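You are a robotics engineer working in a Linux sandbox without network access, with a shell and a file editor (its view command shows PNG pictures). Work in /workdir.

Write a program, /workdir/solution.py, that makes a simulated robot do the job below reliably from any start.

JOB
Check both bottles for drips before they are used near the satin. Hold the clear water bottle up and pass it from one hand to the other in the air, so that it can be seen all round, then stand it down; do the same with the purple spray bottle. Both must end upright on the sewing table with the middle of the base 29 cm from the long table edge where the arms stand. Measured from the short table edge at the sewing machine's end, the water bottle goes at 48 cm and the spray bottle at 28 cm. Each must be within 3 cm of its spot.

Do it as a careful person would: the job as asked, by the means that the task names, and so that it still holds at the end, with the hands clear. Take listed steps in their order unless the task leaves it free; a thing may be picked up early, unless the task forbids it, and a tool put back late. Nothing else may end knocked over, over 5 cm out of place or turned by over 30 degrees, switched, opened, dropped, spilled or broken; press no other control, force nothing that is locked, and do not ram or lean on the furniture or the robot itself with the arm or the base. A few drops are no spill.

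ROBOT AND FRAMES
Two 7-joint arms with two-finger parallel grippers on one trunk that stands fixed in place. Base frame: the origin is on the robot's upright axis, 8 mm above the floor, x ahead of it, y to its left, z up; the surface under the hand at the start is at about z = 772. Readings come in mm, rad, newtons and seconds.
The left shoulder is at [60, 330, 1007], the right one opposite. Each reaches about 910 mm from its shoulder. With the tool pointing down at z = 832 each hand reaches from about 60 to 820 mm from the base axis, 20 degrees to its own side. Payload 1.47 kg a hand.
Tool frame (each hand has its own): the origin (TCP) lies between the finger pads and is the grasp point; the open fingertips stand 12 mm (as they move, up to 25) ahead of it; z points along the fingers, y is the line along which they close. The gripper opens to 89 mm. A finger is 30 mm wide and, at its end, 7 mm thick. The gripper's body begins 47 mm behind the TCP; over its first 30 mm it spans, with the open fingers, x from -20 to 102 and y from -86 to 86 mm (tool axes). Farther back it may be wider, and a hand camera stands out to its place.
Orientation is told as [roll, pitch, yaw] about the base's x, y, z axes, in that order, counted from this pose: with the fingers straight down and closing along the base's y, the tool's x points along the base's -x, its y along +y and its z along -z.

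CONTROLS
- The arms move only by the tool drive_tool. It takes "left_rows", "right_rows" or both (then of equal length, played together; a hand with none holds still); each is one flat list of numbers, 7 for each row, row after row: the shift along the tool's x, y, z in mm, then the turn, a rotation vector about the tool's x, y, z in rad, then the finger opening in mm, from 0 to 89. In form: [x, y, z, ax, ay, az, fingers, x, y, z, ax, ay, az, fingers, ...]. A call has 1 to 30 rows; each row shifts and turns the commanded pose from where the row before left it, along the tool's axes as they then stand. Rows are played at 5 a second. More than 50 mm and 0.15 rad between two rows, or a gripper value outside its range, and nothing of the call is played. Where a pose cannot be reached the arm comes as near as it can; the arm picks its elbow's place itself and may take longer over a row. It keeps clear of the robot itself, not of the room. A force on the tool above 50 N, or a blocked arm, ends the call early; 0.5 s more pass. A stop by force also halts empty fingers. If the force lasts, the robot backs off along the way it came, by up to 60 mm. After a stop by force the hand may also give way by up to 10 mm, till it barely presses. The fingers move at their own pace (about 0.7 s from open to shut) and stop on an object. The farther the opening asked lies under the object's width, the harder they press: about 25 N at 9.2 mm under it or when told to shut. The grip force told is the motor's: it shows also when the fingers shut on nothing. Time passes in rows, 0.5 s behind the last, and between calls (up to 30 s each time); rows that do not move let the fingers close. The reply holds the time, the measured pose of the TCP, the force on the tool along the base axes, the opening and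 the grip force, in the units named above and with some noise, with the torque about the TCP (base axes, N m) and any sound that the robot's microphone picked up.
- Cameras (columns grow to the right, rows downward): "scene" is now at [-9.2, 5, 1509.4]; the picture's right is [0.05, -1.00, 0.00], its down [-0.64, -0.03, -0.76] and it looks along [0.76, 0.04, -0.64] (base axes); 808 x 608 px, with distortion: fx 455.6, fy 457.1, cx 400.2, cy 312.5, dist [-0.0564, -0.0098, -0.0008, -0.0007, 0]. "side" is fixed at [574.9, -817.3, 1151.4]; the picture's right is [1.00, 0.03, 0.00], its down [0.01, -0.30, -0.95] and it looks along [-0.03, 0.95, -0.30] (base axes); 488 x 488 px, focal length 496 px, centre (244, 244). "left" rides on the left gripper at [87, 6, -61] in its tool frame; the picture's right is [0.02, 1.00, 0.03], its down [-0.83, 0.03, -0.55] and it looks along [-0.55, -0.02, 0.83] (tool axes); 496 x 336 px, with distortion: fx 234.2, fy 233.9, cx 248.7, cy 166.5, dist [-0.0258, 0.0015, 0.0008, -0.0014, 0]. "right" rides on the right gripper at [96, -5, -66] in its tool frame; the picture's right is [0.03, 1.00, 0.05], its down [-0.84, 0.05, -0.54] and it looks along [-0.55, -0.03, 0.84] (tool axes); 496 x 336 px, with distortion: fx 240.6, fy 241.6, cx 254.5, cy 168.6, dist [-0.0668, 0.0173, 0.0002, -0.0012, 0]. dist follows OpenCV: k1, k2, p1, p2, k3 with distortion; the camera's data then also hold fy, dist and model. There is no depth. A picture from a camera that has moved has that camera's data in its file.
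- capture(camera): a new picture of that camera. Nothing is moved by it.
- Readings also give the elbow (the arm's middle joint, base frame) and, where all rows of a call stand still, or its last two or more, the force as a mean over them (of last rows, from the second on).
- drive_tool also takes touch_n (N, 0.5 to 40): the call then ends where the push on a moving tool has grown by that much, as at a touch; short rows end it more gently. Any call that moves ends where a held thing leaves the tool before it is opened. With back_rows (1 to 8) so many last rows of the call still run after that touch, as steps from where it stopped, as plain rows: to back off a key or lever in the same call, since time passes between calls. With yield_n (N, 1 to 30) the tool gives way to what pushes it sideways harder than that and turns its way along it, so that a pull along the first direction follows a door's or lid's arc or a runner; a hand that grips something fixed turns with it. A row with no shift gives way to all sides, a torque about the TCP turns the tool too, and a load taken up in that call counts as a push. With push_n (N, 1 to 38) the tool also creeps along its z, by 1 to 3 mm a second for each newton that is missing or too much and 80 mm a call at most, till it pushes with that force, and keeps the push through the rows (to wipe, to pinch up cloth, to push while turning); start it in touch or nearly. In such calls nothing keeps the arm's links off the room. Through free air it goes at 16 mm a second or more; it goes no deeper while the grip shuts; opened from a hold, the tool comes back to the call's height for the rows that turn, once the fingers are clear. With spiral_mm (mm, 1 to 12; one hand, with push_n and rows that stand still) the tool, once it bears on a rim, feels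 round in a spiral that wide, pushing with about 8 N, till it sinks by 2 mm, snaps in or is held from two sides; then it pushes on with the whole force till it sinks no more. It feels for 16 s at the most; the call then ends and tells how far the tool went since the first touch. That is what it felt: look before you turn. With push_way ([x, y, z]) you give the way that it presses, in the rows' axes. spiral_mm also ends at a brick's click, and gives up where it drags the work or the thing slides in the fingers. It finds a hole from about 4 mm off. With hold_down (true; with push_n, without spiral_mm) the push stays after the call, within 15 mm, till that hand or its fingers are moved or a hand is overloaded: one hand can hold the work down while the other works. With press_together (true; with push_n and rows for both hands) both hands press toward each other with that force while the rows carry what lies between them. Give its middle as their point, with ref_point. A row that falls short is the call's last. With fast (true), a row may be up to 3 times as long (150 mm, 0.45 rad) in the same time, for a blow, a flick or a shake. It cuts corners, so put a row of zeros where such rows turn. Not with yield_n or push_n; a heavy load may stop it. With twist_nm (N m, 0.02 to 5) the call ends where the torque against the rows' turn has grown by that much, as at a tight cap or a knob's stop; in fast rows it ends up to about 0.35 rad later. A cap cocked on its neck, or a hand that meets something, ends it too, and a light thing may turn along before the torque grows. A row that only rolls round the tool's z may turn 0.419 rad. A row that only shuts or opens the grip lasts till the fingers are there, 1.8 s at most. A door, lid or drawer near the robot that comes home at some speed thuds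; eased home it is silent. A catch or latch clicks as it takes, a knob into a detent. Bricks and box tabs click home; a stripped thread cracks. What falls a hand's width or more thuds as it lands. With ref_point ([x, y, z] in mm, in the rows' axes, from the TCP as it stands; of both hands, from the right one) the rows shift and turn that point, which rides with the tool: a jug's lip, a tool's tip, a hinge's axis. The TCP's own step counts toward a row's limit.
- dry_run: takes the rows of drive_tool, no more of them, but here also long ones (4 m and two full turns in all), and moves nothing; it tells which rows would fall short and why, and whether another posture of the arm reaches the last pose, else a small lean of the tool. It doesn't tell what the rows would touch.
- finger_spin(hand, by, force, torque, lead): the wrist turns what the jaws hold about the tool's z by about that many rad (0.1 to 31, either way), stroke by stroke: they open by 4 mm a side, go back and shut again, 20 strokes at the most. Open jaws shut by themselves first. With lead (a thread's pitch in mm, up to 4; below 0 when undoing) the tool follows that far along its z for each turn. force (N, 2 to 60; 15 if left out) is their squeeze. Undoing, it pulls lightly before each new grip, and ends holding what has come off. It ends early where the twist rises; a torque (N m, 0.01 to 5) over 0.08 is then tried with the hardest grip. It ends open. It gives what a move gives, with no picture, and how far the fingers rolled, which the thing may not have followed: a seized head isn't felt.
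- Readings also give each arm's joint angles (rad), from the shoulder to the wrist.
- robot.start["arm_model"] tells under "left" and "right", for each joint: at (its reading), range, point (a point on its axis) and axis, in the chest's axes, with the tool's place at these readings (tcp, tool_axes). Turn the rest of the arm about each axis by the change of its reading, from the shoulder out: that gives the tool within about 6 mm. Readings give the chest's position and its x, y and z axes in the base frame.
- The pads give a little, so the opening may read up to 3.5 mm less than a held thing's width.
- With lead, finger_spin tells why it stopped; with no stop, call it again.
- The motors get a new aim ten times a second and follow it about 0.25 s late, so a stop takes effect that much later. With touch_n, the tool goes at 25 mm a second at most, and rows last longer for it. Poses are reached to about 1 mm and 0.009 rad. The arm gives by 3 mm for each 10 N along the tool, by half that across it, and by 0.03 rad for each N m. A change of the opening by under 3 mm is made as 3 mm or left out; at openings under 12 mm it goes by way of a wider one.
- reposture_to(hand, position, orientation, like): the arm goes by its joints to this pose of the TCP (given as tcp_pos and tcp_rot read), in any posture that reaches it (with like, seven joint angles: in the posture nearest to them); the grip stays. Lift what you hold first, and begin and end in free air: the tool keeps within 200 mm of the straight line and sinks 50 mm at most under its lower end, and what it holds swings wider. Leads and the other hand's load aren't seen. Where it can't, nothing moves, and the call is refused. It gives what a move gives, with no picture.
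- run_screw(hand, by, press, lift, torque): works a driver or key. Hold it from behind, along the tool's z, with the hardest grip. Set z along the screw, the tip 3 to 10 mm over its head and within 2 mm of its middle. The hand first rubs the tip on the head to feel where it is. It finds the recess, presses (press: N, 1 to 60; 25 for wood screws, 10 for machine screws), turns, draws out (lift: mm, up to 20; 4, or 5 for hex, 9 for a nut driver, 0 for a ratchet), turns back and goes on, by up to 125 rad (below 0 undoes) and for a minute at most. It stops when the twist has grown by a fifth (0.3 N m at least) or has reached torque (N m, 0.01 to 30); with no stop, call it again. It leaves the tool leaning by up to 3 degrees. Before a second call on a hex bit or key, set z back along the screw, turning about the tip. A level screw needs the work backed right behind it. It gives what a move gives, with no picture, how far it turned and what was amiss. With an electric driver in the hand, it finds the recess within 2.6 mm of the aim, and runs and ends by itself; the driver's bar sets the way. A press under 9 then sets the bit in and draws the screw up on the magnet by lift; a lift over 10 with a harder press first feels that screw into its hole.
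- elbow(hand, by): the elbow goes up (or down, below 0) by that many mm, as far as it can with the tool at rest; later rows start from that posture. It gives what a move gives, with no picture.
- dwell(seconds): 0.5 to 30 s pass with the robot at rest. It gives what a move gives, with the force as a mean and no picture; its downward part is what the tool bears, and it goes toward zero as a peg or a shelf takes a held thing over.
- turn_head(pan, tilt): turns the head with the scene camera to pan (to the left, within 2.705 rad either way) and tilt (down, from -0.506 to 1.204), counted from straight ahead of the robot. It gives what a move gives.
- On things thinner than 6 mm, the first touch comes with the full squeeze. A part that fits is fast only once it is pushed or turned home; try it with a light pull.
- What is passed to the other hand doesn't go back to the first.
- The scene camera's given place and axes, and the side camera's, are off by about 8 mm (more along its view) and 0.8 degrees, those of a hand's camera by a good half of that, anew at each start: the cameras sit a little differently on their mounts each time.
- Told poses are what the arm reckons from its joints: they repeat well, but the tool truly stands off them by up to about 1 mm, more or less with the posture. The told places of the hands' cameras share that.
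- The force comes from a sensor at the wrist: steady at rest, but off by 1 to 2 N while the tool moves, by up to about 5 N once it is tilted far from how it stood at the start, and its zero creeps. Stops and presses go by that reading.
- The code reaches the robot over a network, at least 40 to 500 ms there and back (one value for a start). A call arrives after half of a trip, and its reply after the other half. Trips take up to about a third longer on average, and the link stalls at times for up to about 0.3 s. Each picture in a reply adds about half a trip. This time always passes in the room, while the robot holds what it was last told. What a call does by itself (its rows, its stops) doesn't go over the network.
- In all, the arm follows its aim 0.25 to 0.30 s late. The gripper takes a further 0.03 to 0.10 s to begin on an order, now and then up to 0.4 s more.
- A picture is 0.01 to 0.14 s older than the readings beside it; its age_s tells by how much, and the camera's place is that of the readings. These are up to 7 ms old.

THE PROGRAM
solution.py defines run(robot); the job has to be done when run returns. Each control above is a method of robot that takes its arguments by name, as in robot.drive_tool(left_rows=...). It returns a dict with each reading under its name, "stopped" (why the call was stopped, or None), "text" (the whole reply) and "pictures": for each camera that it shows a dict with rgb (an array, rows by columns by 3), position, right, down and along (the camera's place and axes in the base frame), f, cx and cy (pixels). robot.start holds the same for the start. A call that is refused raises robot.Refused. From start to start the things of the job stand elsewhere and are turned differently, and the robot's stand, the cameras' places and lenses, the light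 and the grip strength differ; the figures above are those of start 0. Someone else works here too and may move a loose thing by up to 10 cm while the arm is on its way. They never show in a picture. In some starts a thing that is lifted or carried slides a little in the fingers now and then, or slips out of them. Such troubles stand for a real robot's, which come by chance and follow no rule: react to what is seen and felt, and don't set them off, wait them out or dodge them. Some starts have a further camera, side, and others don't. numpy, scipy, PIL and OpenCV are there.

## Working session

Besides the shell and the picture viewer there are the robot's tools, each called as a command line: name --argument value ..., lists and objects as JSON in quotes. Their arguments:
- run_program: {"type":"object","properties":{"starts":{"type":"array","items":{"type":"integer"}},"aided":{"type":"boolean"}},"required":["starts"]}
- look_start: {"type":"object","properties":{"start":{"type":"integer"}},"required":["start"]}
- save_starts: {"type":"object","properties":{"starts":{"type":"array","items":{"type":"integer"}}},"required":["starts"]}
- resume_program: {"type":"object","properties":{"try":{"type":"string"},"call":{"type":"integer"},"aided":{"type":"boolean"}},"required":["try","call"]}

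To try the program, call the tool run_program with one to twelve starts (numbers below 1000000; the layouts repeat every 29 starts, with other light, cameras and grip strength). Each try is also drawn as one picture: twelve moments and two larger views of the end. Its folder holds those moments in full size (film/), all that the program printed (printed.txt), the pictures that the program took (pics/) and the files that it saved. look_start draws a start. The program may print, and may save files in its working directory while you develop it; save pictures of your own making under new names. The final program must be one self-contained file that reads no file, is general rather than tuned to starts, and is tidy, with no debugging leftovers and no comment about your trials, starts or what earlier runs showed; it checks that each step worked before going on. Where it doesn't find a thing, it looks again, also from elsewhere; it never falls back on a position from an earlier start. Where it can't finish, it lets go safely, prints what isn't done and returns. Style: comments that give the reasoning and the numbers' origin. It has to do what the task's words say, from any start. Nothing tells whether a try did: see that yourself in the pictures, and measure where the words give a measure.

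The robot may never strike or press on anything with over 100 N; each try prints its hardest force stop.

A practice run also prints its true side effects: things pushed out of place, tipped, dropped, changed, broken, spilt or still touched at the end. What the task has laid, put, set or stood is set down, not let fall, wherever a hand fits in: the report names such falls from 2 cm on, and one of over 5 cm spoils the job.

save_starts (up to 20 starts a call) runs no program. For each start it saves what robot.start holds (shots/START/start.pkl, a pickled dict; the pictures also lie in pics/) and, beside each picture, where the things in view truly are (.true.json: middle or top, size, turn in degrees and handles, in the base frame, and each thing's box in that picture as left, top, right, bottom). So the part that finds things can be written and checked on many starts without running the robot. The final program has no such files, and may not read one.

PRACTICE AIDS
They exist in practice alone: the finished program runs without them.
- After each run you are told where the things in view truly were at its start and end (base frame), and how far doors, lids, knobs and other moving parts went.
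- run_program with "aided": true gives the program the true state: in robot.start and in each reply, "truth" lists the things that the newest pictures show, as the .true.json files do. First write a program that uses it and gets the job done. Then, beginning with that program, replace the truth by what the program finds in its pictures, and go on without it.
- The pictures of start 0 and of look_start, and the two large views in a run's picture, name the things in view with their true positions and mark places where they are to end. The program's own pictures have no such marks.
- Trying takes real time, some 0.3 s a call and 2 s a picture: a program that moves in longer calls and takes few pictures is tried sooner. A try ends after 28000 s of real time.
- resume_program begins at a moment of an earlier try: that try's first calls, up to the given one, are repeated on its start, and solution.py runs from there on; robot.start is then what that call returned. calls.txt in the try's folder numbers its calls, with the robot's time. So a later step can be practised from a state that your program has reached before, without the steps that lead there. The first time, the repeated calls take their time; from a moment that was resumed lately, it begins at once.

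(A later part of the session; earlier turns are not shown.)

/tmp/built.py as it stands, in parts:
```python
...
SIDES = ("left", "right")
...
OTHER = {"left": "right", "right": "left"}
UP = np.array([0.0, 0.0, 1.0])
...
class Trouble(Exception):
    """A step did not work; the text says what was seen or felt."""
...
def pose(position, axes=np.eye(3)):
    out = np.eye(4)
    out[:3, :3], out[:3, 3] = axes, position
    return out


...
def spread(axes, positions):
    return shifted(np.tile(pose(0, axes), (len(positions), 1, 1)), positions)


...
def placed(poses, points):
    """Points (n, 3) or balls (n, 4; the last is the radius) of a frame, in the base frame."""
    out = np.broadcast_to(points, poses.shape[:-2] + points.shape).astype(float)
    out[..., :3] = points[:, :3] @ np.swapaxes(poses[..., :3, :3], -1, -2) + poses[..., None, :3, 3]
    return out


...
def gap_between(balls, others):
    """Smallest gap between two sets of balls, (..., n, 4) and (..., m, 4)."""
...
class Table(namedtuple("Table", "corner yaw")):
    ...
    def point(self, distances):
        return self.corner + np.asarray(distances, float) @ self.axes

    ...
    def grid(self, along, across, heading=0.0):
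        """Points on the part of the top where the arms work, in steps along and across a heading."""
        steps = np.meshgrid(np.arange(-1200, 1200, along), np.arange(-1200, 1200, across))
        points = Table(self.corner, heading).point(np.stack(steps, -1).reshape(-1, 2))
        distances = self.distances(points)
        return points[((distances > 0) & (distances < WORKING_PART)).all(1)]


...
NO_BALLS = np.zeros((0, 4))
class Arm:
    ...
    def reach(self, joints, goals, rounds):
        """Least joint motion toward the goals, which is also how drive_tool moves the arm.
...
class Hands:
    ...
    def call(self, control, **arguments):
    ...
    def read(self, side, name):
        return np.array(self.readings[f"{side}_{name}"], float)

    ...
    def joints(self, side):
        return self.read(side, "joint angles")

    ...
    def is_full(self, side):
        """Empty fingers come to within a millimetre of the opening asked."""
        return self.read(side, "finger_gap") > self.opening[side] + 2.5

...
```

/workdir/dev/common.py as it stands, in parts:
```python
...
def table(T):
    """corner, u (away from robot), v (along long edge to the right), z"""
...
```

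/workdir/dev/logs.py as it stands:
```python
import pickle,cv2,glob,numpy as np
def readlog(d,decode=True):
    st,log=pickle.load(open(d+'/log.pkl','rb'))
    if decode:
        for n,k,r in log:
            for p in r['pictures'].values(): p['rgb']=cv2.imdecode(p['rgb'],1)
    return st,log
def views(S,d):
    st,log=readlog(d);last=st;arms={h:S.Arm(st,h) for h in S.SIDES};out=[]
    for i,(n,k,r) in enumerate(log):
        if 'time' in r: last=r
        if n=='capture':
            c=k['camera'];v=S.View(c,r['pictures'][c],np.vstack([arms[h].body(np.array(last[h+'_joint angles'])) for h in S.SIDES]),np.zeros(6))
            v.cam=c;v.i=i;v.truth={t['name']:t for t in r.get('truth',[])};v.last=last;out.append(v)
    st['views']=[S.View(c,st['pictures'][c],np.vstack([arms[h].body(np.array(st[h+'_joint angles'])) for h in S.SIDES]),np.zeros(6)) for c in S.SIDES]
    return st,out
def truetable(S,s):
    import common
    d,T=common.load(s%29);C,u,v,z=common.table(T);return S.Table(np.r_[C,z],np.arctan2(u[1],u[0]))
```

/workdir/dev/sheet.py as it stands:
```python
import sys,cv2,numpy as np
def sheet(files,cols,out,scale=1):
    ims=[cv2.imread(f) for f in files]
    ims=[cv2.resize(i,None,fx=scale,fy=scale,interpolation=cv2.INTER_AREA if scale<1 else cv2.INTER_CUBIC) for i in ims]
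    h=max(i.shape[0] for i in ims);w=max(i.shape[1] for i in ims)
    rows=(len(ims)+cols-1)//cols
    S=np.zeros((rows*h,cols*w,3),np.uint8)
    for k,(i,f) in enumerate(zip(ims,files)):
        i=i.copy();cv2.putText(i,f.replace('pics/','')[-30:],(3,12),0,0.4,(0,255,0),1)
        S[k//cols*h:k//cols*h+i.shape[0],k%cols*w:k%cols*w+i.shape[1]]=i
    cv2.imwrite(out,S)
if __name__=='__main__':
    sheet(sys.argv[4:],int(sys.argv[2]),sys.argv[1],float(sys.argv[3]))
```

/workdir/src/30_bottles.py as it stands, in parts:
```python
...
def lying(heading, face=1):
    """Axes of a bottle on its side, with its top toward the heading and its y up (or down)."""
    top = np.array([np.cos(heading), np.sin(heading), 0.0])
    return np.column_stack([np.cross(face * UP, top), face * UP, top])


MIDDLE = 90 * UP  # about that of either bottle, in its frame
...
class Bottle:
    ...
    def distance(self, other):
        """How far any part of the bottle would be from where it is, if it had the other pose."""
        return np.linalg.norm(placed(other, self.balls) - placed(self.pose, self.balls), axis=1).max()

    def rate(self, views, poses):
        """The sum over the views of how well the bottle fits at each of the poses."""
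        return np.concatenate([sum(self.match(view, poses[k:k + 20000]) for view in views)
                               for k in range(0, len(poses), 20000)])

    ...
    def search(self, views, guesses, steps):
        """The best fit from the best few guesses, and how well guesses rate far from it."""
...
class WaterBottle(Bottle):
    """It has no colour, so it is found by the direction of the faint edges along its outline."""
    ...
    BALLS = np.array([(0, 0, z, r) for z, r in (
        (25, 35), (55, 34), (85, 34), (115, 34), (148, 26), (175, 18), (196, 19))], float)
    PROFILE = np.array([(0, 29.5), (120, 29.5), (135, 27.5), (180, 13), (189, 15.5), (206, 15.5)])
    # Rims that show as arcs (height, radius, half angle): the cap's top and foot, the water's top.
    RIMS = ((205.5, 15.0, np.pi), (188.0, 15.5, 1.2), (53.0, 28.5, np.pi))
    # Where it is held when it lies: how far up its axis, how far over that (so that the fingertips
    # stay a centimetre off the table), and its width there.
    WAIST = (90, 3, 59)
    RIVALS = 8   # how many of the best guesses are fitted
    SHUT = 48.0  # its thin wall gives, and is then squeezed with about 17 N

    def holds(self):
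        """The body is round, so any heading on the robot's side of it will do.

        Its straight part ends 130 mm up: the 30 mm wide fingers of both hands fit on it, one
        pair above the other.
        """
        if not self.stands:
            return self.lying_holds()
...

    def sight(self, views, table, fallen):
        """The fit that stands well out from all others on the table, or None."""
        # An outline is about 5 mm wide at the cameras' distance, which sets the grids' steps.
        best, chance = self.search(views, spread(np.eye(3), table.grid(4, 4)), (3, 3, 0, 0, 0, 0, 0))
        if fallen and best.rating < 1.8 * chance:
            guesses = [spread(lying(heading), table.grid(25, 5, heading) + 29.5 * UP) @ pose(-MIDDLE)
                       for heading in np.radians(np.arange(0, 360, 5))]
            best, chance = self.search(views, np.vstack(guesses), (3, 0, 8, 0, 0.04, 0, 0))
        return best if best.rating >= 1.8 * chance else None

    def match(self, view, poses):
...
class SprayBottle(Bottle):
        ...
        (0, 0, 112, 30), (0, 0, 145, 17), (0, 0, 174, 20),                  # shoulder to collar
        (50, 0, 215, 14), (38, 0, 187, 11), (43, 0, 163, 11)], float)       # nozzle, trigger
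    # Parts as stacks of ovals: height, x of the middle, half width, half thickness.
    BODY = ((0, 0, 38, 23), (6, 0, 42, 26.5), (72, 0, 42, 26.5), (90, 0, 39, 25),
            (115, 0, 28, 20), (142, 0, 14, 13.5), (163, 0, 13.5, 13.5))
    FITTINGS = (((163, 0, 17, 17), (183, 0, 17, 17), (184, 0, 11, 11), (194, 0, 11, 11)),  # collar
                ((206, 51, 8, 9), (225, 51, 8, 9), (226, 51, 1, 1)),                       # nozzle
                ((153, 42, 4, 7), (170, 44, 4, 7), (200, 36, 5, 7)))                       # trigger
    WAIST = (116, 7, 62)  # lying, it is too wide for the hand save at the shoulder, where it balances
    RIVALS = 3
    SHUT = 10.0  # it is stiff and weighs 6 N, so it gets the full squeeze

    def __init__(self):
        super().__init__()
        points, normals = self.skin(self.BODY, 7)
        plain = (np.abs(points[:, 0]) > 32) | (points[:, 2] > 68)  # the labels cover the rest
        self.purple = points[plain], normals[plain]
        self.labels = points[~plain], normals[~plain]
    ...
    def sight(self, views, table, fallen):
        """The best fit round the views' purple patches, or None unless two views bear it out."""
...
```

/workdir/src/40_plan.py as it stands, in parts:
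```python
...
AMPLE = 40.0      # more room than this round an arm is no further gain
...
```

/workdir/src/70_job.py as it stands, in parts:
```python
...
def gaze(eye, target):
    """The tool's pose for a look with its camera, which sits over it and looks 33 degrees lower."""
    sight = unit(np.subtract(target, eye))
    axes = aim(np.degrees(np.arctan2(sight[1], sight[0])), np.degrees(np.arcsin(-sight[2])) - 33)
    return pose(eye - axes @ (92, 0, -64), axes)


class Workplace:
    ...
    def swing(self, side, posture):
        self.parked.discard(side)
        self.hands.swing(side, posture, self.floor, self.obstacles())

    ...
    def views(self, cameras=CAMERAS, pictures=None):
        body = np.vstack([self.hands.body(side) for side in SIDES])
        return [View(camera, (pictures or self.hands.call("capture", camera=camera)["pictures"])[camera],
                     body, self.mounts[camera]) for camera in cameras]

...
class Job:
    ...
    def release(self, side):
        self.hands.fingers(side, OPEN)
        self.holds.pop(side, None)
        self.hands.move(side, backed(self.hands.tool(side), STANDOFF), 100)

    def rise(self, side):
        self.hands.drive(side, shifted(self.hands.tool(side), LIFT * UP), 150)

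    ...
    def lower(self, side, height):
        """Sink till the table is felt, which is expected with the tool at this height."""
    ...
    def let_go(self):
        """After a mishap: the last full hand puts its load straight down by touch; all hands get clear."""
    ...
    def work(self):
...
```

```bash
cd /workdir; cat src/60_robot.py src/70_job.py; cat dev/b.sh dev/knock.py dev/trace.py
```

```text
# ------------------------------------------------------------ moving the robot

class Hands:
    """The robot's controls and its latest readings."""

    def __init__(self, robot):
        self.robot = robot
        self.readings = robot.start
        self.arms = {side: Arm(robot.start, side) for side in SIDES}
        self.opening = {side: OPEN for side in SIDES}

    def call(self, control, **arguments):
        try:
            reply = getattr(self.robot, control)(**arguments)
        except self.robot.Refused as refusal:
            raise Trouble(f"{control} was refused: {refusal}") from refusal
        if "time" in reply:
            self.readings = reply
        return reply

    def read(self, side, name):
        return np.array(self.readings[f"{side}_{name}"], float)

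    def tool(self, side):
        axes = Rotation.from_euler("xyz", self.read(side, "tcp_rot")).as_matrix() @ TOOL_DOWN
        return pose(self.read(side, "tcp_pos"), axes)

    def joints(self, side):
        return self.read(side, "joint angles")

    def body(self, side):
        return self.arms[side].body(self.joints(side))

    def drive(self, side, goal, speed, **guard):
        """Drive the tool straight toward a pose (mm/s); gives why it stopped early, or None."""
        poses = [self.tool(side)]
        poses += between(poses[0], goal, speed / 5, 0.12, eased=not guard)  # 5 rows a second
        rows = []
        for before, after in zip(poses, poses[1:]):
            shift, turn = difference(before, after)
            rows.append([*shift @ before[:3, :3], *turn @ before[:3, :3], self.opening[side]])
        for first in range(0, len(rows), 30):
            flat = [float(value) for row in rows[first:first + 30] for value in row]
            stopped = self.call("drive_tool", **{f"{side}_rows": flat}, **guard)["stopped"]
            if stopped:
                return stopped
        return None

    def move(self, side, goal, speed):
        stopped = self.drive(side, goal, speed)
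        shift, turn = difference(self.tool(side), goal)
        if stopped or np.linalg.norm(shift) > 8 or np.linalg.norm(turn) > 0.06:
            raise Trouble(f"the {side} hand {stopped or 'did not reach its pose'}")

    def fingers(self, side, opening):
        self.opening[side] = opening
        self.call("drive_tool", **{f"{side}_rows": ([0.0] * 6 + [opening]) * 3})

    def is_full(self, side):
        """Empty fingers come to within a millimetre of the opening asked."""
        return self.read(side, "finger_gap") > self.opening[side] + 2.5

    def reposture(self, side, posture):
        tool = self.arms[side].frames(posture[None])[0][0]
        with warnings.catch_warnings():
            warnings.simplefilter("ignore")  # with level fingers, any of the equal sets of angles does
            angles = Rotation.from_matrix(tool[:3, :3] @ TOOL_DOWN).as_euler("xyz")
        try:
            stopped = self.call("reposture_to", hand=side, position=tool[:3, 3].tolist(),
                                orientation=angles.tolist(), like=posture.tolist())["stopped"]
        except Trouble:
            self.move(side, tool, 150)  # over a short step, the straight way is much the same
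        else:
            if stopped:
                raise Trouble(f"the {side} arm {stopped}")

    def swing(self, side, posture, floor, obstacles):
        """Take an empty hand to a posture by its joints, round the obstacles and the other arm."""
        start = self.joints(side)
        for end in self.arms[side].route(start, posture, floor, np.vstack([obstacles, self.body(OTHER[side])])):
            # In steps of 0.8 rad the tool stays in the corridor that reposture_to allows.
            for step in np.linspace(start, end, int(np.abs(end - start).max() / 0.8) + 2)[1:]:
                self.reposture(side, step)
            start = end


# -------------------------------------------------------------------- looking

def gaze(eye, target):
    """The tool's pose for a look with its camera, which sits over it and looks 33 degrees lower."""
    sight = unit(np.subtract(target, eye))
    axes = aim(np.degrees(np.arctan2(sight[1], sight[0])), np.degrees(np.arcsin(-sight[2])) - 33)
    return pose(eye - axes @ (92, 0, -64), axes)


class Workplace:
    """What the robot knows of the table and the bottles, and how it finds that out."""
    ABOUT_HEIGHT = 778.0  # the table's, give or take a centimetre, till the cameras tell better
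    # Balls (from the long edge, from the short edge, height, radius) that keep the arms out of
    # the table's far part, with the spools, the sewing machine and the heap of satin.
    KEEP_OUT = np.array([(950, 50, 120, 230), (950, 250, 120, 230), (950, 450, 120, 230), (780, 800, -60, 260)])

    def __init__(self, hands):
        self.hands = hands
        self.table = None
        self.mounts = {camera: np.zeros(6) for camera in CAMERAS}
        self.bottles = (WaterBottle(), SprayBottle())  # in the job's order
        self.parked = set()

    def obstacles(self, without=None):
        if self.table is None:
            return NO_BALLS
        far = np.column_stack([self.table.point(self.KEEP_OUT[:, :2]) + self.KEEP_OUT[:, 2:3] * UP,
                               self.KEEP_OUT[:, 3]])
        return np.vstack([far] + [placed(bottle.pose, bottle.balls) for bottle in self.bottles
                                  if bottle is not without and bottle.pose is not None])

    @property
    def floor(self):
        """The arms swing above this: above the bottles' tops while one's place isn't known."""
        height = self.ABOUT_HEIGHT if self.table is None else self.table.height
        return height + 250 * any(bottle.pose is None for bottle in self.bottles)

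    def swing(self, side, posture):
        self.parked.discard(side)
        self.hands.swing(side, posture, self.floor, self.obstacles())

    def point_camera(self, side, eye, target):
        arm, now, goal = self.hands.arms[side], self.hands.joints(side), gaze(eye, target)[None]
        nearest, miss = arm.reach(now[None], goal, 25)
        postures = np.vstack([arm.postures(goal, 80)[0], nearest[miss < 1]])
        if not len(postures):
            raise Trouble(f"the {side} hand can't reach a place to look from")
        score = (np.minimum(arm.room(postures, self.floor, self.obstacles()), 40)
                 - 10 * np.linalg.norm(postures - now, axis=1))
        self.swing(side, postures[score.argmax()])

    def park(self, side):
        """High up and to its side, a hand is out of the way and its camera sees the whole work."""
        if side not in self.parked:
            eye = (400, 60 + 340 * self.hands.arms[side].mirror, 1280)
            self.point_camera(side, eye, (520, 60, self.ABOUT_HEIGHT))
            self.parked.add(side)

    def views(self, cameras=CAMERAS, pictures=None):
        body = np.vstack([self.hands.body(side) for side in SIDES])
        return [View(camera, (pictures or self.hands.call("capture", camera=camera)["pictures"])[camera],
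                     body, self.mounts[camera]) for camera in cameras]

    def views_down(self, over):
        """Each hand looks nearly straight down on a point, so that the table's height matters little."""
        views = []
        for side, point in zip(SIDES, over):
            self.point_camera(side, np.add(point, (-40, 40 * self.hands.arms[side].mirror, 440)), point)
            views += self.views([side])
        return views

    def views_across(self, target, cameras=CAMERAS):
        """Both hands look at a point on the table, from the robot's side and from left and right."""
        for side in SIDES:
            eye = (np.clip(target[0] - 210, 300, 600), target[1] + 200 * self.hands.arms[side].mirror, 1200)
            self.point_camera(side, eye, target + 100 * UP)
        return self.views(cameras)

    def survey(self):
        """Measure the table's edges and height, and how the cameras sit on their mounts."""
        views = self.views(SIDES, self.hands.readings["pictures"])
        self.hands.call("turn_head", pan=0.1, tilt=0.85)
        for side in SIDES:  # the hands may begin just over a bottle
            tool = self.hands.tool(side)
            self.hands.move(side, shifted(tool, (self.floor + 150 - tool[2, 3]) * UP), 200)
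        for side in SIDES:
            self.park(side)
        views += self.views()
        rough = rough_table(views[-3:], self.ABOUT_HEIGHT)
        for inset in (80, 30, 130):  # each further look is from another place
            if rough is None:
                down = self.views_down([(260 + inset, y, self.ABOUT_HEIGHT) for y in (260, -160)])
                rough = rough_table(down, self.ABOUT_HEIGHT)
                continue
            down = self.views_down(rough.point([(inset, 90), (inset, 510)]))
            far = self.views_across(rough.point((540, 300)), SIDES)
            height, self.mounts = calibrate(views + down + far, rough)
            self.table = exact_table(down, Table(np.append(rough.corner[:2], height), rough.yaw))
            if self.table is not None:
                return
            rough = rough_table(down, height)
        raise Trouble("the table's edges were not found")

    def find_bottles(self):
        """Look for both bottles with the hands parked, and from other places if that fails."""
        for side in SIDES:
            self.park(side)
        parked = self.views()
        for bottle in self.bottles:
            bottle.pose = None
        for target in (None, (500, 300), (150, 250), (300, 650)):
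            views = parked if target is None else parked + self.views_across(self.table.point(target), SIDES)
            for bottle in self.bottles:
                seen = bottle.sight(views, self.table, fallen=True) if bottle.pose is None else None
                if seen:
                    _, bottle.pose, bottle.scale = seen
            if all(bottle.pose is not None for bottle in self.bottles):
                break
        for side in SIDES:
            self.park(side)


# -------------------------------------------------------------------- the job

class Job:
    TRIES = 7       # for each bottle: enough for a few mishaps, each of which may cost two rounds
    NEAR = 15.0     # half of the 30 mm allowed; the other half is for the errors of measuring

    def __init__(self, robot):
        self.hands = Hands(robot)
        self.place = Workplace(self.hands)
        self.holds = {}  # of the hands that hold a bottle

    def lack(self, bottle):
        """What is still wrong with a bottle, or None."""
        if bottle.pose is None:
            return "was not found"
        if not bottle.stands:
            return "is lying on its side"
        if not bottle.passed:
            return "has not been passed from hand to hand"
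        off = np.linalg.norm(self.place.table.distances(bottle.pose[:3, 3]) - bottle.spot)
        return f"stands {off:.0f} mm from its spot" if off > self.NEAR else None

    def plan(self, planner, bottle):
        """The hand that had the bottle last goes on with it if it can: it isn't handed back."""
        for sides in [SIDES] if bottle.hand is None else [[bottle.hand], [OTHER[bottle.hand]]]:
            ways = [way for side in sides
                    for way in planner(self.hands, side, self.place.table, bottle, self.place.obstacles(bottle))]
            if ways:
                return max(ways, key=lambda way: way[0])[1]
        return None

    def check_hold(self, side, hold):
        """The gap has to be the bottle's width, less what the pads and its wall give."""
        gap = self.hands.read(side, "finger_gap")
        if not self.hands.is_full(side) or abs(gap - hold.width) > 0.15 * hold.width + 5:
            raise Trouble(f"the {side} fingers are {gap:.0f} mm apart instead of {hold.width:.0f}")

    def grasp(self, side, bottle, hold):
        self.hands.fingers(side, bottle.SHUT)
        self.check_hold(side, hold)
        self.holds[side] = hold

    def release(self, side):
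        self.hands.fingers(side, OPEN)
        self.holds.pop(side, None)
        self.hands.move(side, backed(self.hands.tool(side), STANDOFF), 100)

    def rise(self, side):
        self.hands.drive(side, shifted(self.hands.tool(side), LIFT * UP), 150)

    def carry(self, side, bottle, goal):
        self.hands.move(side, goal @ self.holds[side].grip, 140)
        self.check_hold(side, self.holds[side])
        bottle.pose = goal

    def regard(self, side, bottle):
        """See whether the bottle has slid along the pads or turned between them."""
        tool = self.hands.tool(side)
        bottle.pose = tool @ np.linalg.inv(self.holds[side].grip)
        seen = bottle.fit(self.place.views(), bottle.pose, tool, (3, 0, 3, 0, 0.03, 0, 0)).pose
        if bottle.distance(seen) > 9:  # less than that may be the cameras' error
            bottle.pose = seen
            self.holds[side] = self.holds[side]._replace(grip=np.linalg.inv(seen) @ tool)

    def fetch(self, bottle, part, lift=LIFT):
        """Come to the bottle in stages, with a look before each since it may be moved, and lift it."""
        turned = np.linalg.inv(bottle.pose) @ part.hold.stand
        self.place.swing(part.side, part.near_table)
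        for distance in (STANDOFF, 0):
            seen = bottle.sight(self.place.views(), self.place.table, fallen=not bottle.stands)
            if not seen or bottle.distance(seen.pose) > 20:
                raise Trouble("it is no longer seen where it was")
            stand = seen.pose @ turned
            self.hands.move(part.side, backed(stand @ part.hold.grip, distance), 100)
        self.grasp(part.side, bottle, part.hold)
        bottle.hand = part.side
        self.carry(part.side, bottle, shifted(stand, lift * UP))

    def lower(self, side, height):
        """Sink till the table is felt, which is expected with the tool at this height."""
        last_touch = np.inf
        for _ in range(6):
            tool = self.hands.tool(side)
            # 3 N is just over the force reading's error; at 12 mm/s the late stop does no harm.
            goal, speed = (height + 20, 25) if tool[2, 3] > height + 30 else (height - 25, 12)
            stopped = self.hands.drive(side, shifted(tool, (goal - tool[2, 3]) * UP), speed, touch_n=3.0)
            if not self.hands.is_full(side):
                raise Trouble(f"it left the {side} hand")
            # A touch that comes too early counts only if it comes again at the same height.
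            now = self.hands.tool(side)[2, 3]
            if stopped and (now < height + 6 or now > last_touch - 2):
                return
            last_touch = now if stopped else np.inf
        raise Trouble("the table was not felt under it")

    def set_down(self, side, bottle, stand, lift=LIFT):
        self.carry(side, bottle, shifted(stand, lift * UP))
        self.regard(side, bottle)
        self.carry(side, bottle, shifted(stand, 0.7 * LIFT * UP))
        self.lower(side, (stand @ self.holds[side].grip)[2, 3])
        bottle.pose = stand
        self.release(side)
        self.rise(side)

    def pass_on(self, bottle, give, take, air):
        self.fetch(bottle, give)
        self.carry(give.side, bottle, air)
        self.place.swing(take.side, take.near_air)
        self.check_hold(give.side, give.hold)
        self.regard(give.side, bottle)
        self.hands.move(take.side, bottle.pose @ take.hold.grip, 100)
        self.grasp(take.side, bottle, take.hold)
        self.release(give.side)
        self.check_hold(take.side, take.hold)
        bottle.hand, bottle.passed = take.side, True
        self.place.park(give.side)
        self.check_hold(take.side, take.hold)
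        self.set_down(take.side, bottle, take.hold.stand)

    def advance(self, bottle):
        """Pass the bottle; one that lies, was passed or can't be from there is stood on its spot."""
        plan = self.plan(plan_pass, bottle) if bottle.stands and not bottle.passed else None
        if plan:
            self.pass_on(bottle, *plan)
            return
        plan = self.plan(plan_stand, bottle)
        if not plan and not bottle.stands:
            plan = self.plan(plan_nearer, bottle)
        if not plan:
            raise Trouble("no way was found to reach it")
        part, lift, end = plan
        self.fetch(bottle, part, lift)
        self.set_down(part.side, bottle, end, lift)

    def let_go(self):
        """After a mishap: the last full hand puts its load straight down by touch; all hands get clear."""
        self.hands.call("dwell", seconds=0.7)  # till the fingers have settled
        for side in sorted(SIDES, key=lambda side: (self.hands.is_full(side), side in self.holds)):
            if self.hands.is_full(side) and not self.hands.is_full(OTHER[side]):
                with suppress(Trouble):
                    self.lower(side, self.place.table.height + 50)  # no hold is lower than 25 mm
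            if side not in self.place.parked:
                with suppress(Trouble):
                    self.release(side)
                self.rise(side)

    def work(self):
        tries = dict.fromkeys(self.place.bottles, self.TRIES)
        while True:
            self.place.find_bottles()
            bottle = next((b for b in self.place.bottles if b.pose is not None and self.lack(b) and tries[b]), None)
            if bottle is None:
                return
            tries[bottle] -= 1
            try:
                self.advance(bottle)
            except Trouble as trouble:
                print(f"With the {bottle.name}: {trouble}.")
                bottle.pose = None
                self.let_go()


def run(robot):
    job = Job(robot)
    try:
        job.place.survey()
        job.work()
    except Trouble as trouble:
        print(f"Stopped: {trouble}.")
    for bottle in job.place.bottles:
        lack = job.lack(bottle)
        print(f"Not done: the {bottle.name} {lack}." if lack else f"The {bottle.name} was passed and is on its spot.")
cd /workdir/dev; cat ../src/*.py "$@" trace.py logwrap.py > ../solution.py; python -m pyflakes ../solution.py 2>/dev/null; python -c "import ast;ast.parse(open('../solution.py').read())"


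def _knock():
    f = Job.pass_on; done = set()
    def pass_on(s, b, give, take, air):
        if b.name in done: return f(s, b, give, take, air)
        done.add(b.name)
        rng = np.random.default_rng(int(s.place.table.corner[0]) + len(done))
        s.fetch(b, give); s.carry(give.side, b, air)
        T = s.hands.tool(give.side)
        T[:3, :3] = Rotation.from_rotvec(UP * rng.uniform(-.8, .8)).as_matrix() @ Rotation.from_rotvec(air[:3, 0] * rng.choice([-1, 1]) * (0.9 if b.name[0] == 'w' else 0.35)).as_matrix() @ T[:3, :3]
        T[2, 3] += s.place.table.height + 60 - air[2, 3]
        s.hands.drive(give.side, T, 120); s.hands.fingers(give.side, OPEN)
        raise Trouble('TEST DROP')
    Job.pass_on = pass_on
_knock()


def _trace():
    import time
    def wrap(cls, name, after):
        f = getattr(cls, name)
        def g(self, *a, **k):
            t0 = time.process_time(); r = f(self, *a, **k); after(self, r, time.process_time() - t0, *a, **k); return r
        setattr(cls, name, g)
    def ang(P): return np.degrees([np.arctan2(P[1, 0], P[0, 0]), np.arccos(min(1, P[2, 2]))])
    wrap(Bottle, 'search', lambda s, r, dt, v, *a: print('  search', s.name, len(v), '%.2f/%.2f' % (r[0].rating, r[1]), r[0].pose[:3, 3], ang(r[0].pose), '%.3f %.1fs' % (r[0].scale, dt)))
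    wrap(Workplace, 'survey', lambda s, r, dt: print('TABLE', *s.table.corner.round(1), s.table.yaw))
    wrap(Job, 'plan', lambda s, r, dt, p, b: print('PLAN t=%s' % s.hands.readings['time'], p.__name__, b.name, r and [(x.side, round(x.room)) if isinstance(x, Part) else x for x in r[:-1]], r and (s.place.table.distances(r[-1][:3, 3]), round(r[-1][2, 3] - s.place.table.height)), '%.1fs' % dt))
    wrap(Job, 'grasp', lambda s, r, dt, side, b, h: print('  grasp', side, b.name, s.hands.read(side, 'finger_gap'), round(h.width), s.hands.read(side, 'grasp_force'), s.hands.read(side, 'force')))
    wrap(Job, 'lower', lambda s, r, dt, side, h: print('  lower off %.1f' % (s.hands.tool(side)[2, 3] - h)))
    f = Job.regard
    def regard(s, side, b):
        h = s.holds[side]; f(s, side, b); g = s.holds[side].grip
        if g is h.grip: return
        sh, tu = difference(h.grip, g); print('  regard', side, b.name, sh, np.degrees(tu))
    Job.regard = regard
_trace()
```

```bash
cd /workdir; grep -H -B2 "left the tool" runs/00[3-7]_*/out.txt | cut -c1-220; cat dev/rd.py; ls runs/008_start4 runs/008_start4/pics | head -100
```

```text
runs/005_start1/out.txt-at t 121.1 [485.0, 250.0, 902.0] 83.0 0 ('l', 88.8, 0.0, [-0.4, 0.0, 0.2]) ('r', 88.8, 0.2, [-2.0, -3.8, -0.5])
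runs/005_start1/out.txt-gripped t 123.7 [485.0, 250.0, 902.0] 83.0 0 ('l', 25.5, 23.8, [-0.8, 0.1, 0.2]) ('r', 88.8, 0.1, [-2.2, -4.1, -0.7])
runs/005_start1/out.txt:   [85 drive_tool t=126.3] stopped in row 7 (left hand): the held thing left the tool; the commanded pose is now the measured one
--
runs/005_start8/out.txt-gripped t 105.6 [311.0, 143.0, 892.0] 90.0 0 ('l', 22.9, 24.9, [-0.3, -0.1, 0.0]) ('r', 88.7, 0.2, [-0.4, 0.0, 0.2])
runs/005_start8/out.txt-lifted t 108.1 [311.0, 144.0, 991.0] 90.0 0 ('l', 22.9, 24.5, [-0.1, 0.2, -5.1]) ('r', 88.7, 0.1, [-0.2, 0.0, 0.3])
runs/005_start8/out.txt:   [82 drive_tool t=111.6] heard: thud | stopped in row 13 (left hand): the held thing left the tool; the commanded pose is now the measured one
--
runs/005_start9/out.txt-at t 110.3 [311.0, 144.0, 892.0] 86.0 0 ('l', 88.8, 0.1, [1.0, -1.4, 1.0]) ('r', 88.8, 0.0, [-0.4, -0.2, -0.1])
runs/005_start9/out.txt-gripped t 112.9 [311.0, 144.0, 892.0] 86.0 0 ('l', 88.8, 0.1, [1.2, -1.3, 1.0]) ('r', 22.1, 19.8, [-0.4, -0.2, 0.4])
runs/005_start9/out.txt:   [79 drive_tool t=115.2] stopped in row 6 (right hand): the held thing left the tool; the commanded pose is now the measured one
--
runs/006_start8/out.txt-  regard left spray bottle [ 1.  -0.  -0.4] [ 0.  -1.1  0. ]
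runs/006_start8/out.txt-  grasp right spray bottle 48.4 50 24.5 [0.  0.2 0.1]
runs/006_start8/out.txt:   [96 drive_tool t=159.0] heard: thud | stopped in row 5 (right hand): the held thing left the tool; the commanded pose is now the measured one
runs/006_start8/out.txt:With the spray bottle: the right hand stopped: stopped in row 5 (right hand): the held thing left the tool; the commanded pose is now the measured one.
--
runs/007_start17/out.txt-  search spray bottle 3 2.10/0.00 [532.1 122.7 772.8] [-94.3   0. ] 0.981 0.7s
runs/007_start17/out.txt-  grasp left spray bottle 24.3 24 25.9 [-0.4 -0.7  0.3]
runs/007_start17/out.txt:   [79 drive_tool t=118.9] stopped in row 6 (left hand): the held thing left the tool; the commanded pose is now the measured one
runs/007_start17/out.txt:With the spray bottle: the left hand stopped: stopped in row 6 (left hand): the held thing left the tool; the commanded pose is now the measured one.
--
runs/007_start22/out.txt-  search spray bottle 3 2.27/0.00 [299.1 163.3 779.5] [-87.9   0. ] 0.981 0.7s
runs/007_start22/out.txt-  grasp right spray bottle 24.1 24 28.4 [-0.5 -0.2  0.2]
runs/007_start22/out.txt:   [80 drive_tool t=111.0] stopped in row 6 (right hand): the held thing left the tool; the commanded pose is now the measured one
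runs/007_start22/out.txt:With the spray bottle: the right hand stopped: stopped in row 6 (right hand): the held thing left the tool; the commanded pose is now the measured one.
--
runs/007_start22/out.txt-  search spray bottle 3 2.26/0.00 [297.8 163.1 779.5] [-88.9   0. ] 0.978 0.7s
runs/007_start22/out.txt-  grasp right spray bottle 24.1 24 27.3 [-0.9 -0.4  0.1]
runs/007_start22/out.txt:   [102 drive_tool t=143.1] stopped in row 6 (right hand): the held thing left the tool; the commanded pose is now the measured one
runs/007_start22/out.txt:With the spray bottle: the right hand stopped: stopped in row 6 (right hand): the held thing left the tool; the commanded pose is now the measured one.
from logs import *;import sys
st,log=readlog('../runs/'+sys.argv[1],False);h=sys.argv[2]
for i in range(int(sys.argv[3]),min(len(log),int(sys.argv[4]))+1):
    n,k,r=log[i-1]
    if 'time' in r: print(i,n,r['time'],*[r[f'{h}_{x}'] for x in('tcp_pos','force','ft_torque','finger_gap','grasp_force')],(r['stopped'] or '')[:60])
runs/008_start4:
calls.txt
film
film.png
log.pkl
out.txt
pics
printed.txt
solution.py

runs/008_start4/pics:
000_left.json
000_left.png
000_right.json
000_right.png
000_scene.json
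000_scene.png
000_side.json
000_side.png
010_scene.json
010_scene.png
011_left.json
011_left.png
012_right.json
012_right.png
014_left.json
014_left.png
018_right.json
018_right.png
025_left.json
025_left.png
027_right.json
027_right.png
032_scene.json
032_scene.png
033_left.json
033_left.png
034_right.json
034_right.png
038_scene.json
038_scene.png
039_left.json
039_left.png
040_right.json
040_right.png
043_scene.json
043_scene.png
044_left.json
044_left.png
045_right.json
045_right.png
061_scene.json
061_scene.png
062_left.json
062_left.png
063_right.json
063_right.png
067_scene.json
067_scene.png
068_left.json
068_left.png
069_right.json
069_right.png
071_scene.json
071_scene.png
072_left.json
072_left.png
073_right.json
073_right.png
082_scene.json
082_scene.png
083_left.json
083_left.png
084_right.json
084_right.png
093_scene.json
093_scene.png
094_left.json
094_left.png
095_right.json
095_right.png
106_scene.json
106_scene.png
107_left.json
107_left.png
108_right.json
108_right.png
113_scene.json
113_scene.png
114_left.json
114_left.png
115_right.json
115_right.png
117_scene.json
117_scene.png
118_left.json
118_left.png
119_right.json
119_right.png
136_scene.json
```

```bash
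cd /workdir; ls runs/008_start4/film; cd dev; python rd.py 008_start4 left 112 134; python sheet.py /tmp/s.png 3 1 ../runs/008_start4/pics/117_scene.png ../runs/008_start4/pics/118_left.png ../runs/008_start4/pics/119_right.png
```

```text
00_0s.png
01_28s.png
02_70s.png
03_103s.png
04_150s.png
05_197s.png
06_261s.png
07_327s.png
08_368s.png
09_391s.png
10_435s.png
11_460s.png
112 reposture_to 202.7 [421.0, 363.2, 1182.6] [1.1, 0.1, 0.4] [0.03, 0.11, -0.12] 88.9 0.0 
113 reposture_to 204.5 [408.5, 375.2, 1171.0] [1.2, -0.1, 0.3] [0.05, 0.06, -0.15] 88.9 0.0 
117 reposture_to 215.0 [556.7, 329.3, 1134.8] [0.9, 0.5, 0.4] [-0.05, 0.14, -0.08] 88.9 0.1 
118 reposture_to 216.8 [685.3, 229.1, 981.0] [1.1, 0.7, 0.4] [-0.07, 0.16, -0.09] 88.9 0.1 
122 drive_tool 224.4 [687.8, 226.6, 881.0] [0.6, 0.3, 0.0] [-0.05, 0.06, -0.04] 88.9 0.0 
126 drive_tool 231.0 [723.2, 200.6, 801.8] [0.6, 0.3, 0.1] [-0.04, 0.07, -0.05] 88.9 0.1 
127 drive_tool 232.8 [724.0, 201.5, 803.4] [2.5, 2.0, 2.4] [0.05, 0.08, -0.12] 58.4 26.9 
128 drive_tool 234.0 [722.3, 200.5, 849.8] [0.2, 0.1, -0.2] [-0.05, 0.01, -0.02] 10.5 0.0 stopped in row 3 (left hand): the held thing left the tool; 
129 dwell 235.5 [722.2, 200.5, 849.7] [0.4, 0.1, -0.1] [-0.02, 0.04, -0.02] 10.5 0.1 
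130 drive_tool 237.5 [722.2, 200.5, 849.7] [0.4, 0.2, -0.2] [-0.03, 0.03, -0.04] 88.9 0.1 
131 drive_tool 239.8 [686.4, 226.4, 928.3] [0.8, 0.3, -0.1] [-0.05, 0.08, -0.06] 88.9 0.1 
132 drive_tool 241.8 [686.2, 226.7, 1028.2] [0.6, 0.3, 0.2] [-0.03, 0.09, -0.05] 88.9 0.0 
133 reposture_to 243.7 [553.4, 408.0, 1201.2] [1.2, 0.5, 0.1] [-0.05, 0.16, -0.06] 88.9 0.0 
134 reposture_to 245.2 [471.4, 397.9, 1152.0] [0.7, -0.1, 0.5] [0.05, 0.09, -0.06] 88.9 0.1 
```

View /workdir/runs/008_start4/film.png

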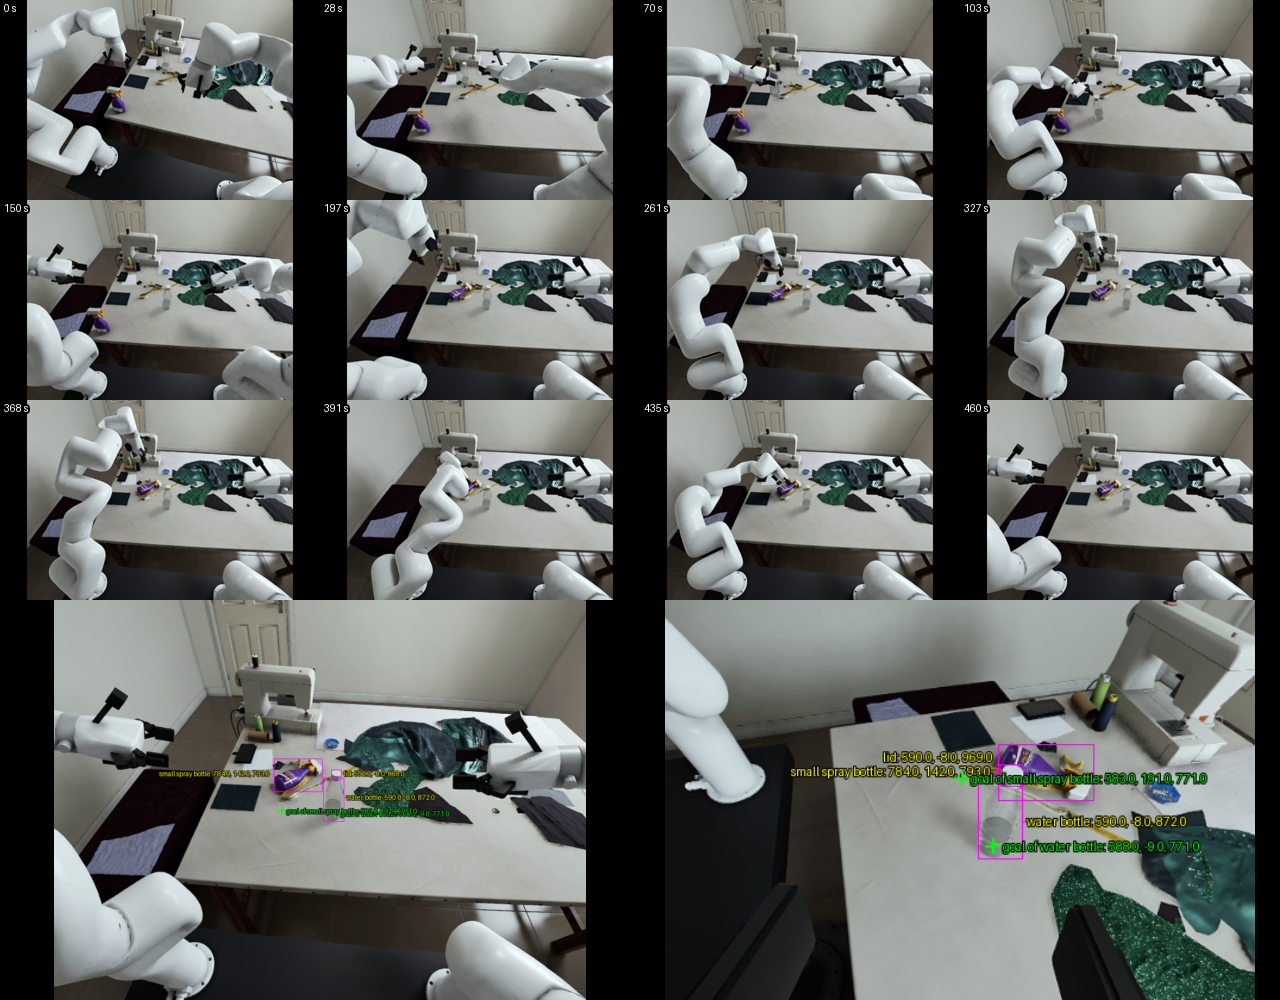

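```bash
cd /workdir; python - <<'E'
import re
def sub(f,a,b):
    s=open(f).read(); assert s.count(a)==1,(f,a,s.count(a)); open(f,'w').write(s.replace(a,b))
B='src/30_bottles.py'; J='src/70_job.py'
sub(B,'''    def sight(self, views, table, fallen):
        """The fit that stands well out from all others on the table, or None."""
        # An outline is about 5 mm wide at the cameras' distance, which sets the grids' steps.
        best, chance = self.search(views, spread(np.eye(3), table.grid(4, 4)), (3, 3, 0, 0, 0, 0, 0))
        if fallen and best.rating < 1.8 * chance:
            guesses = [spread(lying(heading), table.grid(25, 5, heading) + 29.5 * UP) @ pose(-MIDDLE)
                       for heading in np.radians(np.arange(0, 360, 5))]
            best, chance = self.search(views, np.vstack(guesses), (3, 0, 8, 0, 0.04, 0, 0))
        return best if best.rating >= 1.8 * chance else None
''','''    def sight(self, views, table, others, fallen):
        """The best fit on the table, if it stands well out from the rest or bears out the last look."""
        def vacant(points):  # the other bottle has an outline too
            return points[gap_between(np.pad(points + 30 * UP, ((0, 0), (0, 1)))[:, None], others) > 15]

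        # An outline is about 5 mm wide at the cameras' distance, which sets the grids' steps.
        best, chance = self.search(views, spread(np.eye(3), vacant(table.grid(4, 4))), (3, 3, 0, 0, 0, 0, 0))
        if fallen and best.rating < self.LEAD * chance:
            guesses = [spread(lying(heading), vacant(table.grid(25, 5, heading)) + 29.5 * UP)
                       for heading in np.radians(np.arange(0, 360, 5))]
            best, chance = self.search(views, np.vstack(guesses) @ pose(-MIDDLE), (3, 0, 8, 0, 0.04, 0, 0))
        return best if best.rating >= self.LEAD * chance or self.is_at(best.pose) else None
''')
sub(B,'''    RIVALS = 8   # how many of the best guesses are fitted
''','''    RIVALS = 8   # how many of the best guesses are fitted
    LEAD = 1.6   # the best chance fits lie within a quarter of each other; a true one leads by more
''')
sub(B,'''    def rate(self, views, poses):
''','''    def is_at(self, other):
        """Whether a new sighting agrees with the known pose, within what looks from two places differ."""
        return self.pose is not None and self.distance(other) < 20

    def rate(self, views, poses):
''')
sub(B,'''    def sight(self, views, table, fallen):
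        """The best fit round''','''    def sight(self, views, table, others, fallen):
        """The best fit round''')
sub(B,'''    WAIST = (116, 7, 62)  # lying, it is too wide for the hand save at the shoulder, where it balances
''','''    # Lying, it only just fits the hand where its shoulder begins; higher up it tapers too steeply.
    WAIST = (103, 5, 76)
''')
sub(J,'''            seen = bottle.sight(self.place.views(), self.place.table, fallen=not bottle.stands)
            if not seen or bottle.distance(seen.pose) > 20:
''','''            seen = self.place.sight(bottle, self.place.views(), fallen=not bottle.stands)
            if not seen or not bottle.is_at(seen.pose):
''')
sub(J,'''    def obstacles(self, without=None):
        if self.table is None:
            return NO_BALLS
        far = np.column_stack([self.table.point(self.KEEP_OUT[:, :2]) + self.KEEP_OUT[:, 2:3] * UP,
                               self.KEEP_OUT[:, 3]])
        return np.vstack([far] + [placed(bottle.pose, bottle.balls) for bottle in self.bottles
                                  if bottle is not without and bottle.pose is not None])
''','''    def bottle_balls(self, without):
        return np.vstack([NO_BALLS] + [placed(bottle.pose, bottle.balls) for bottle in self.bottles
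                                       if bottle is not without and bottle.pose is not None])

    def obstacles(self, without=None):
        if self.table is None:
            return NO_BALLS
        far = np.column_stack([self.table.point(self.KEEP_OUT[:, :2]) + self.KEEP_OUT[:, 2:3] * UP,
                               self.KEEP_OUT[:, 3]])
        return np.vstack([far, self.bottle_balls(without)])
''')
sub(J,'''    def point_camera(self, side, eye, target):
        arm, now, goal = self.hands.arms[side], self.hands.joints(side), gaze(eye, target)[None]
        nearest, miss = arm.reach(now[None], goal, 25)
        postures = np.vstack([arm.postures(goal, 80)[0], nearest[miss < 1]])
        if not len(postures):
            raise Trouble(f"the {side} hand can't reach a place to look from")
        score = (np.minimum(arm.room(postures, self.floor, self.obstacles()), 40)
                 - 10 * np.linalg.norm(postures - now, axis=1))
        self.swing(side, postures[score.argmax()])

    def park(self, side):
        """High up and to its side, a hand is out of the way and its camera sees the whole work."""
        if side not in self.parked:
            eye = (400, 60 + 340 * self.hands.arms[side].mirror, 1280)
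            self.point_camera(side, eye, (520, 60, self.ABOUT_HEIGHT))
            self.parked.add(side)
''','''    def posture_for(self, side, goal):
        """A roomy posture for a tool pose, not far from the present one."""
        arm, now = self.hands.arms[side], self.hands.joints(side)
        nearest, miss = arm.reach(now[None], goal[None], 25)
        postures = np.vstack([arm.postures(goal[None], 80)[0], nearest[miss < 1]])
        if not len(postures):
            raise Trouble(f"the {side} hand can't reach its place")
        room = np.minimum(arm.room(postures, self.floor, self.obstacles()), AMPLE)
        return postures[np.argmax(room - 10 * np.linalg.norm(postures - now, axis=1))]

    def point_camera(self, side, eye, target):
        """Gives whether the hand got there in two tries; if not, it looks from where it is."""
        for _ in range(2):
            try:
                self.swing(side, self.posture_for(side, gaze(eye, target)))
                return True
            except Trouble as trouble:
                print(f"On the way to a look: {trouble}.")
        return False

    def park(self, side):
        """High up and to its side, a hand is out of the way and its camera sees the whole work."""
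        eye = (400, 60 + 340 * self.hands.arms[side].mirror, 1280)
        if side in self.parked or self.point_camera(side, eye, (520, 60, self.ABOUT_HEIGHT)):
            self.parked.add(side)
''')
sub(J,'''    def find_bottles(self):
''','''    def sight(self, bottle, views, fallen):
        """Where the views show a bottle, or None. fallen: whether to look for it lying too."""
        return bottle.sight(views, self.table, self.bottle_balls(without=bottle), fallen)

    def find_bottles(self):
''')
sub(J,'''            for bottle in self.bottles:
                seen = bottle.sight(views, self.table, fallen=True) if bottle.pose is None else None
''','''            for bottle in reversed(self.bottles):  # the purple one first: it can't be mistaken
                seen = self.sight(bottle, views, fallen=True) if bottle.pose is None else None
''')
sub(J,'''        self.place.park(give.side)
        self.check_hold''','''        self.place.park(give.side)
        if give.side not in self.place.parked:
            raise Trouble(f"the {give.side} arm is still in the way")
        self.check_hold''')
sub(J,'''    def let_go(self):
        """After a mishap: the last full hand puts its load straight down by touch; all hands get clear."""
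        self.hands.call("dwell", seconds=0.7)  # till the fingers have settled
        for side in sorted(SIDES, key=lambda side: (self.hands.is_full(side), side in self.holds)):
            if self.hands.is_full(side) and not self.hands.is_full(OTHER[side]):
                with suppress(Trouble):
                    self.lower(side, self.place.table.height + 50)  # no hold is lower than 25 mm
            if side not in self.place.parked:
                with suppress(Trouble):
                    self.release(side)
                self.rise(side)
''','''    def let_go(self, bottle):
        """After a mishap the hands get clear; the last full one puts its load straight down by touch."""
        self.hands.call("dwell", seconds=0.7)  # till the fingers have settled
        busy = [side for side in SIDES if side not in self.place.parked]
        for side in sorted(busy, key=lambda side: (self.hands.is_full(side), side in self.holds)):
            if not self.hands.is_full(OTHER[side]):
                bottle.pose = None
                if self.hands.is_full(side):
                    with suppress(Trouble):
                        self.lower(side, self.place.table.height + 50)  # no hold is lower than 25 mm
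            with suppress(Trouble):
                self.release(side)
            self.rise(side)
            self.place.park(side)
''')
sub(J,'''                bottle.pose = None
                self.let_go()
''','''                self.let_go(bottle)
''')
E
cat > dev/passed.py <<'E'


def _passed():
    f = WaterBottle.__init__
    def init(s):
        f(s); s.passed = True
    WaterBottle.__init__ = init
_passed()
E
bash dev/b.sh passed.py; sed -n 108,116p runs/008_start4/calls.txt | cut -c1-150;  sed -n 44,62p runs/008_start12/calls.txt | cut -c1-150
```

```text
108 195.3 s drive_tool
109 197.3 s drive_tool
110 199.1 s reposture_to
111 200.9 s reposture_to
112 202.7 s reposture_to
113 204.5 s reposture_to
114 204.8 s capture
115 205.2 s capture
116 205.6 s capture
44 75.2 s drive_tool
45 77.0 s drive_tool
46 78.5 s dwell
47 79.9 s drive_tool
48 82.6 s drive_tool
49 83.6 s drive_tool
50 86.3 s reposture_to
51 88.2 s reposture_to
52 90.7 s reposture_to
53 91.0 s capture
54 91.5 s capture
55 91.9 s capture
56 107.6 s reposture_to
57 109.2 s reposture_to
58 110.6 s reposture_to
59 112.2 s reposture_to
60 113.9 s reposture_to
61 114.2 s capture
62 114.6 s capture
```

resume_program --try "008_start4" --call 113 --aided true

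```text
start 4: the program ran to its end; ended at 417 s after 129 calls; force stops 0; side effects: none; picture: runs/009_start4/film.png
truly, at the start (base frame, mm): water bottle middle [845.0, 184.0, 872.0], turned 92.0 degrees; table behind the tape measure top [601.0, 92.0, 771.0], turned 92.0 degrees; small spray bottle middle [359.0, 371.0, 878.0], turned 92.0 degrees; small spray bottle trigger middle [359.0, 341.0, 943.0], turned to -0.0 degrees (shut 0.0, open 20.0); upper satin facing middle [644.0, 373.0, 772.0], its own corners [[711.0, 294.0, 772.0], [705.0, 456.0, 772.0], [578.0, 452.0, 772.0], [583.0, 291.0, 772.0]], 100% lying open; lower satin facing middle [645.0, 371.0, 771.0], its own corners [[716.0, 288.0, 771.0], [711.0, 458.0, 771.0], [572.0, 454.0, 771.0], [577.0, 285.0, 771.0]], 100% lying open; lid middle [845.0, 184.0, 969.0], turned 92.0 degrees; dark trimming middle [800.0, 183.0, 771.0], its own corners [[807.0, 172.0, 771.0], [801.0, 199.0, 771.0], [790.0, 188.0, 771.0], [790.0, 176.0, 771.0]], 100% lying open
truly, at the end (base frame, mm): water bottle middle [590.0, -8.0, 872.0], turned 107.0 degrees; table behind the tape measure top [601.0, 92.0, 771.0], turned 92.0 degrees; small spray bottle middle [592.0, 197.0, 878.0], turned -165.0 degrees; small spray bottle trigger middle [620.0, 204.0, 943.0], turned to -0.0 degrees (shut 0.0, open 20.0); lid middle [590.0, -8.0, 969.0], turned 107.0 degrees
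truly, parts that move: small spray bottle trigger turns from 0 (shut) to 20 (open) degrees: -0 at the start, -0 to -0 on the way, -0 at the end; presser foot lever turns from 0 (shut) to 50 (open) degrees: 0 at the start, 0 to 0 on the way, 0 at the end
```

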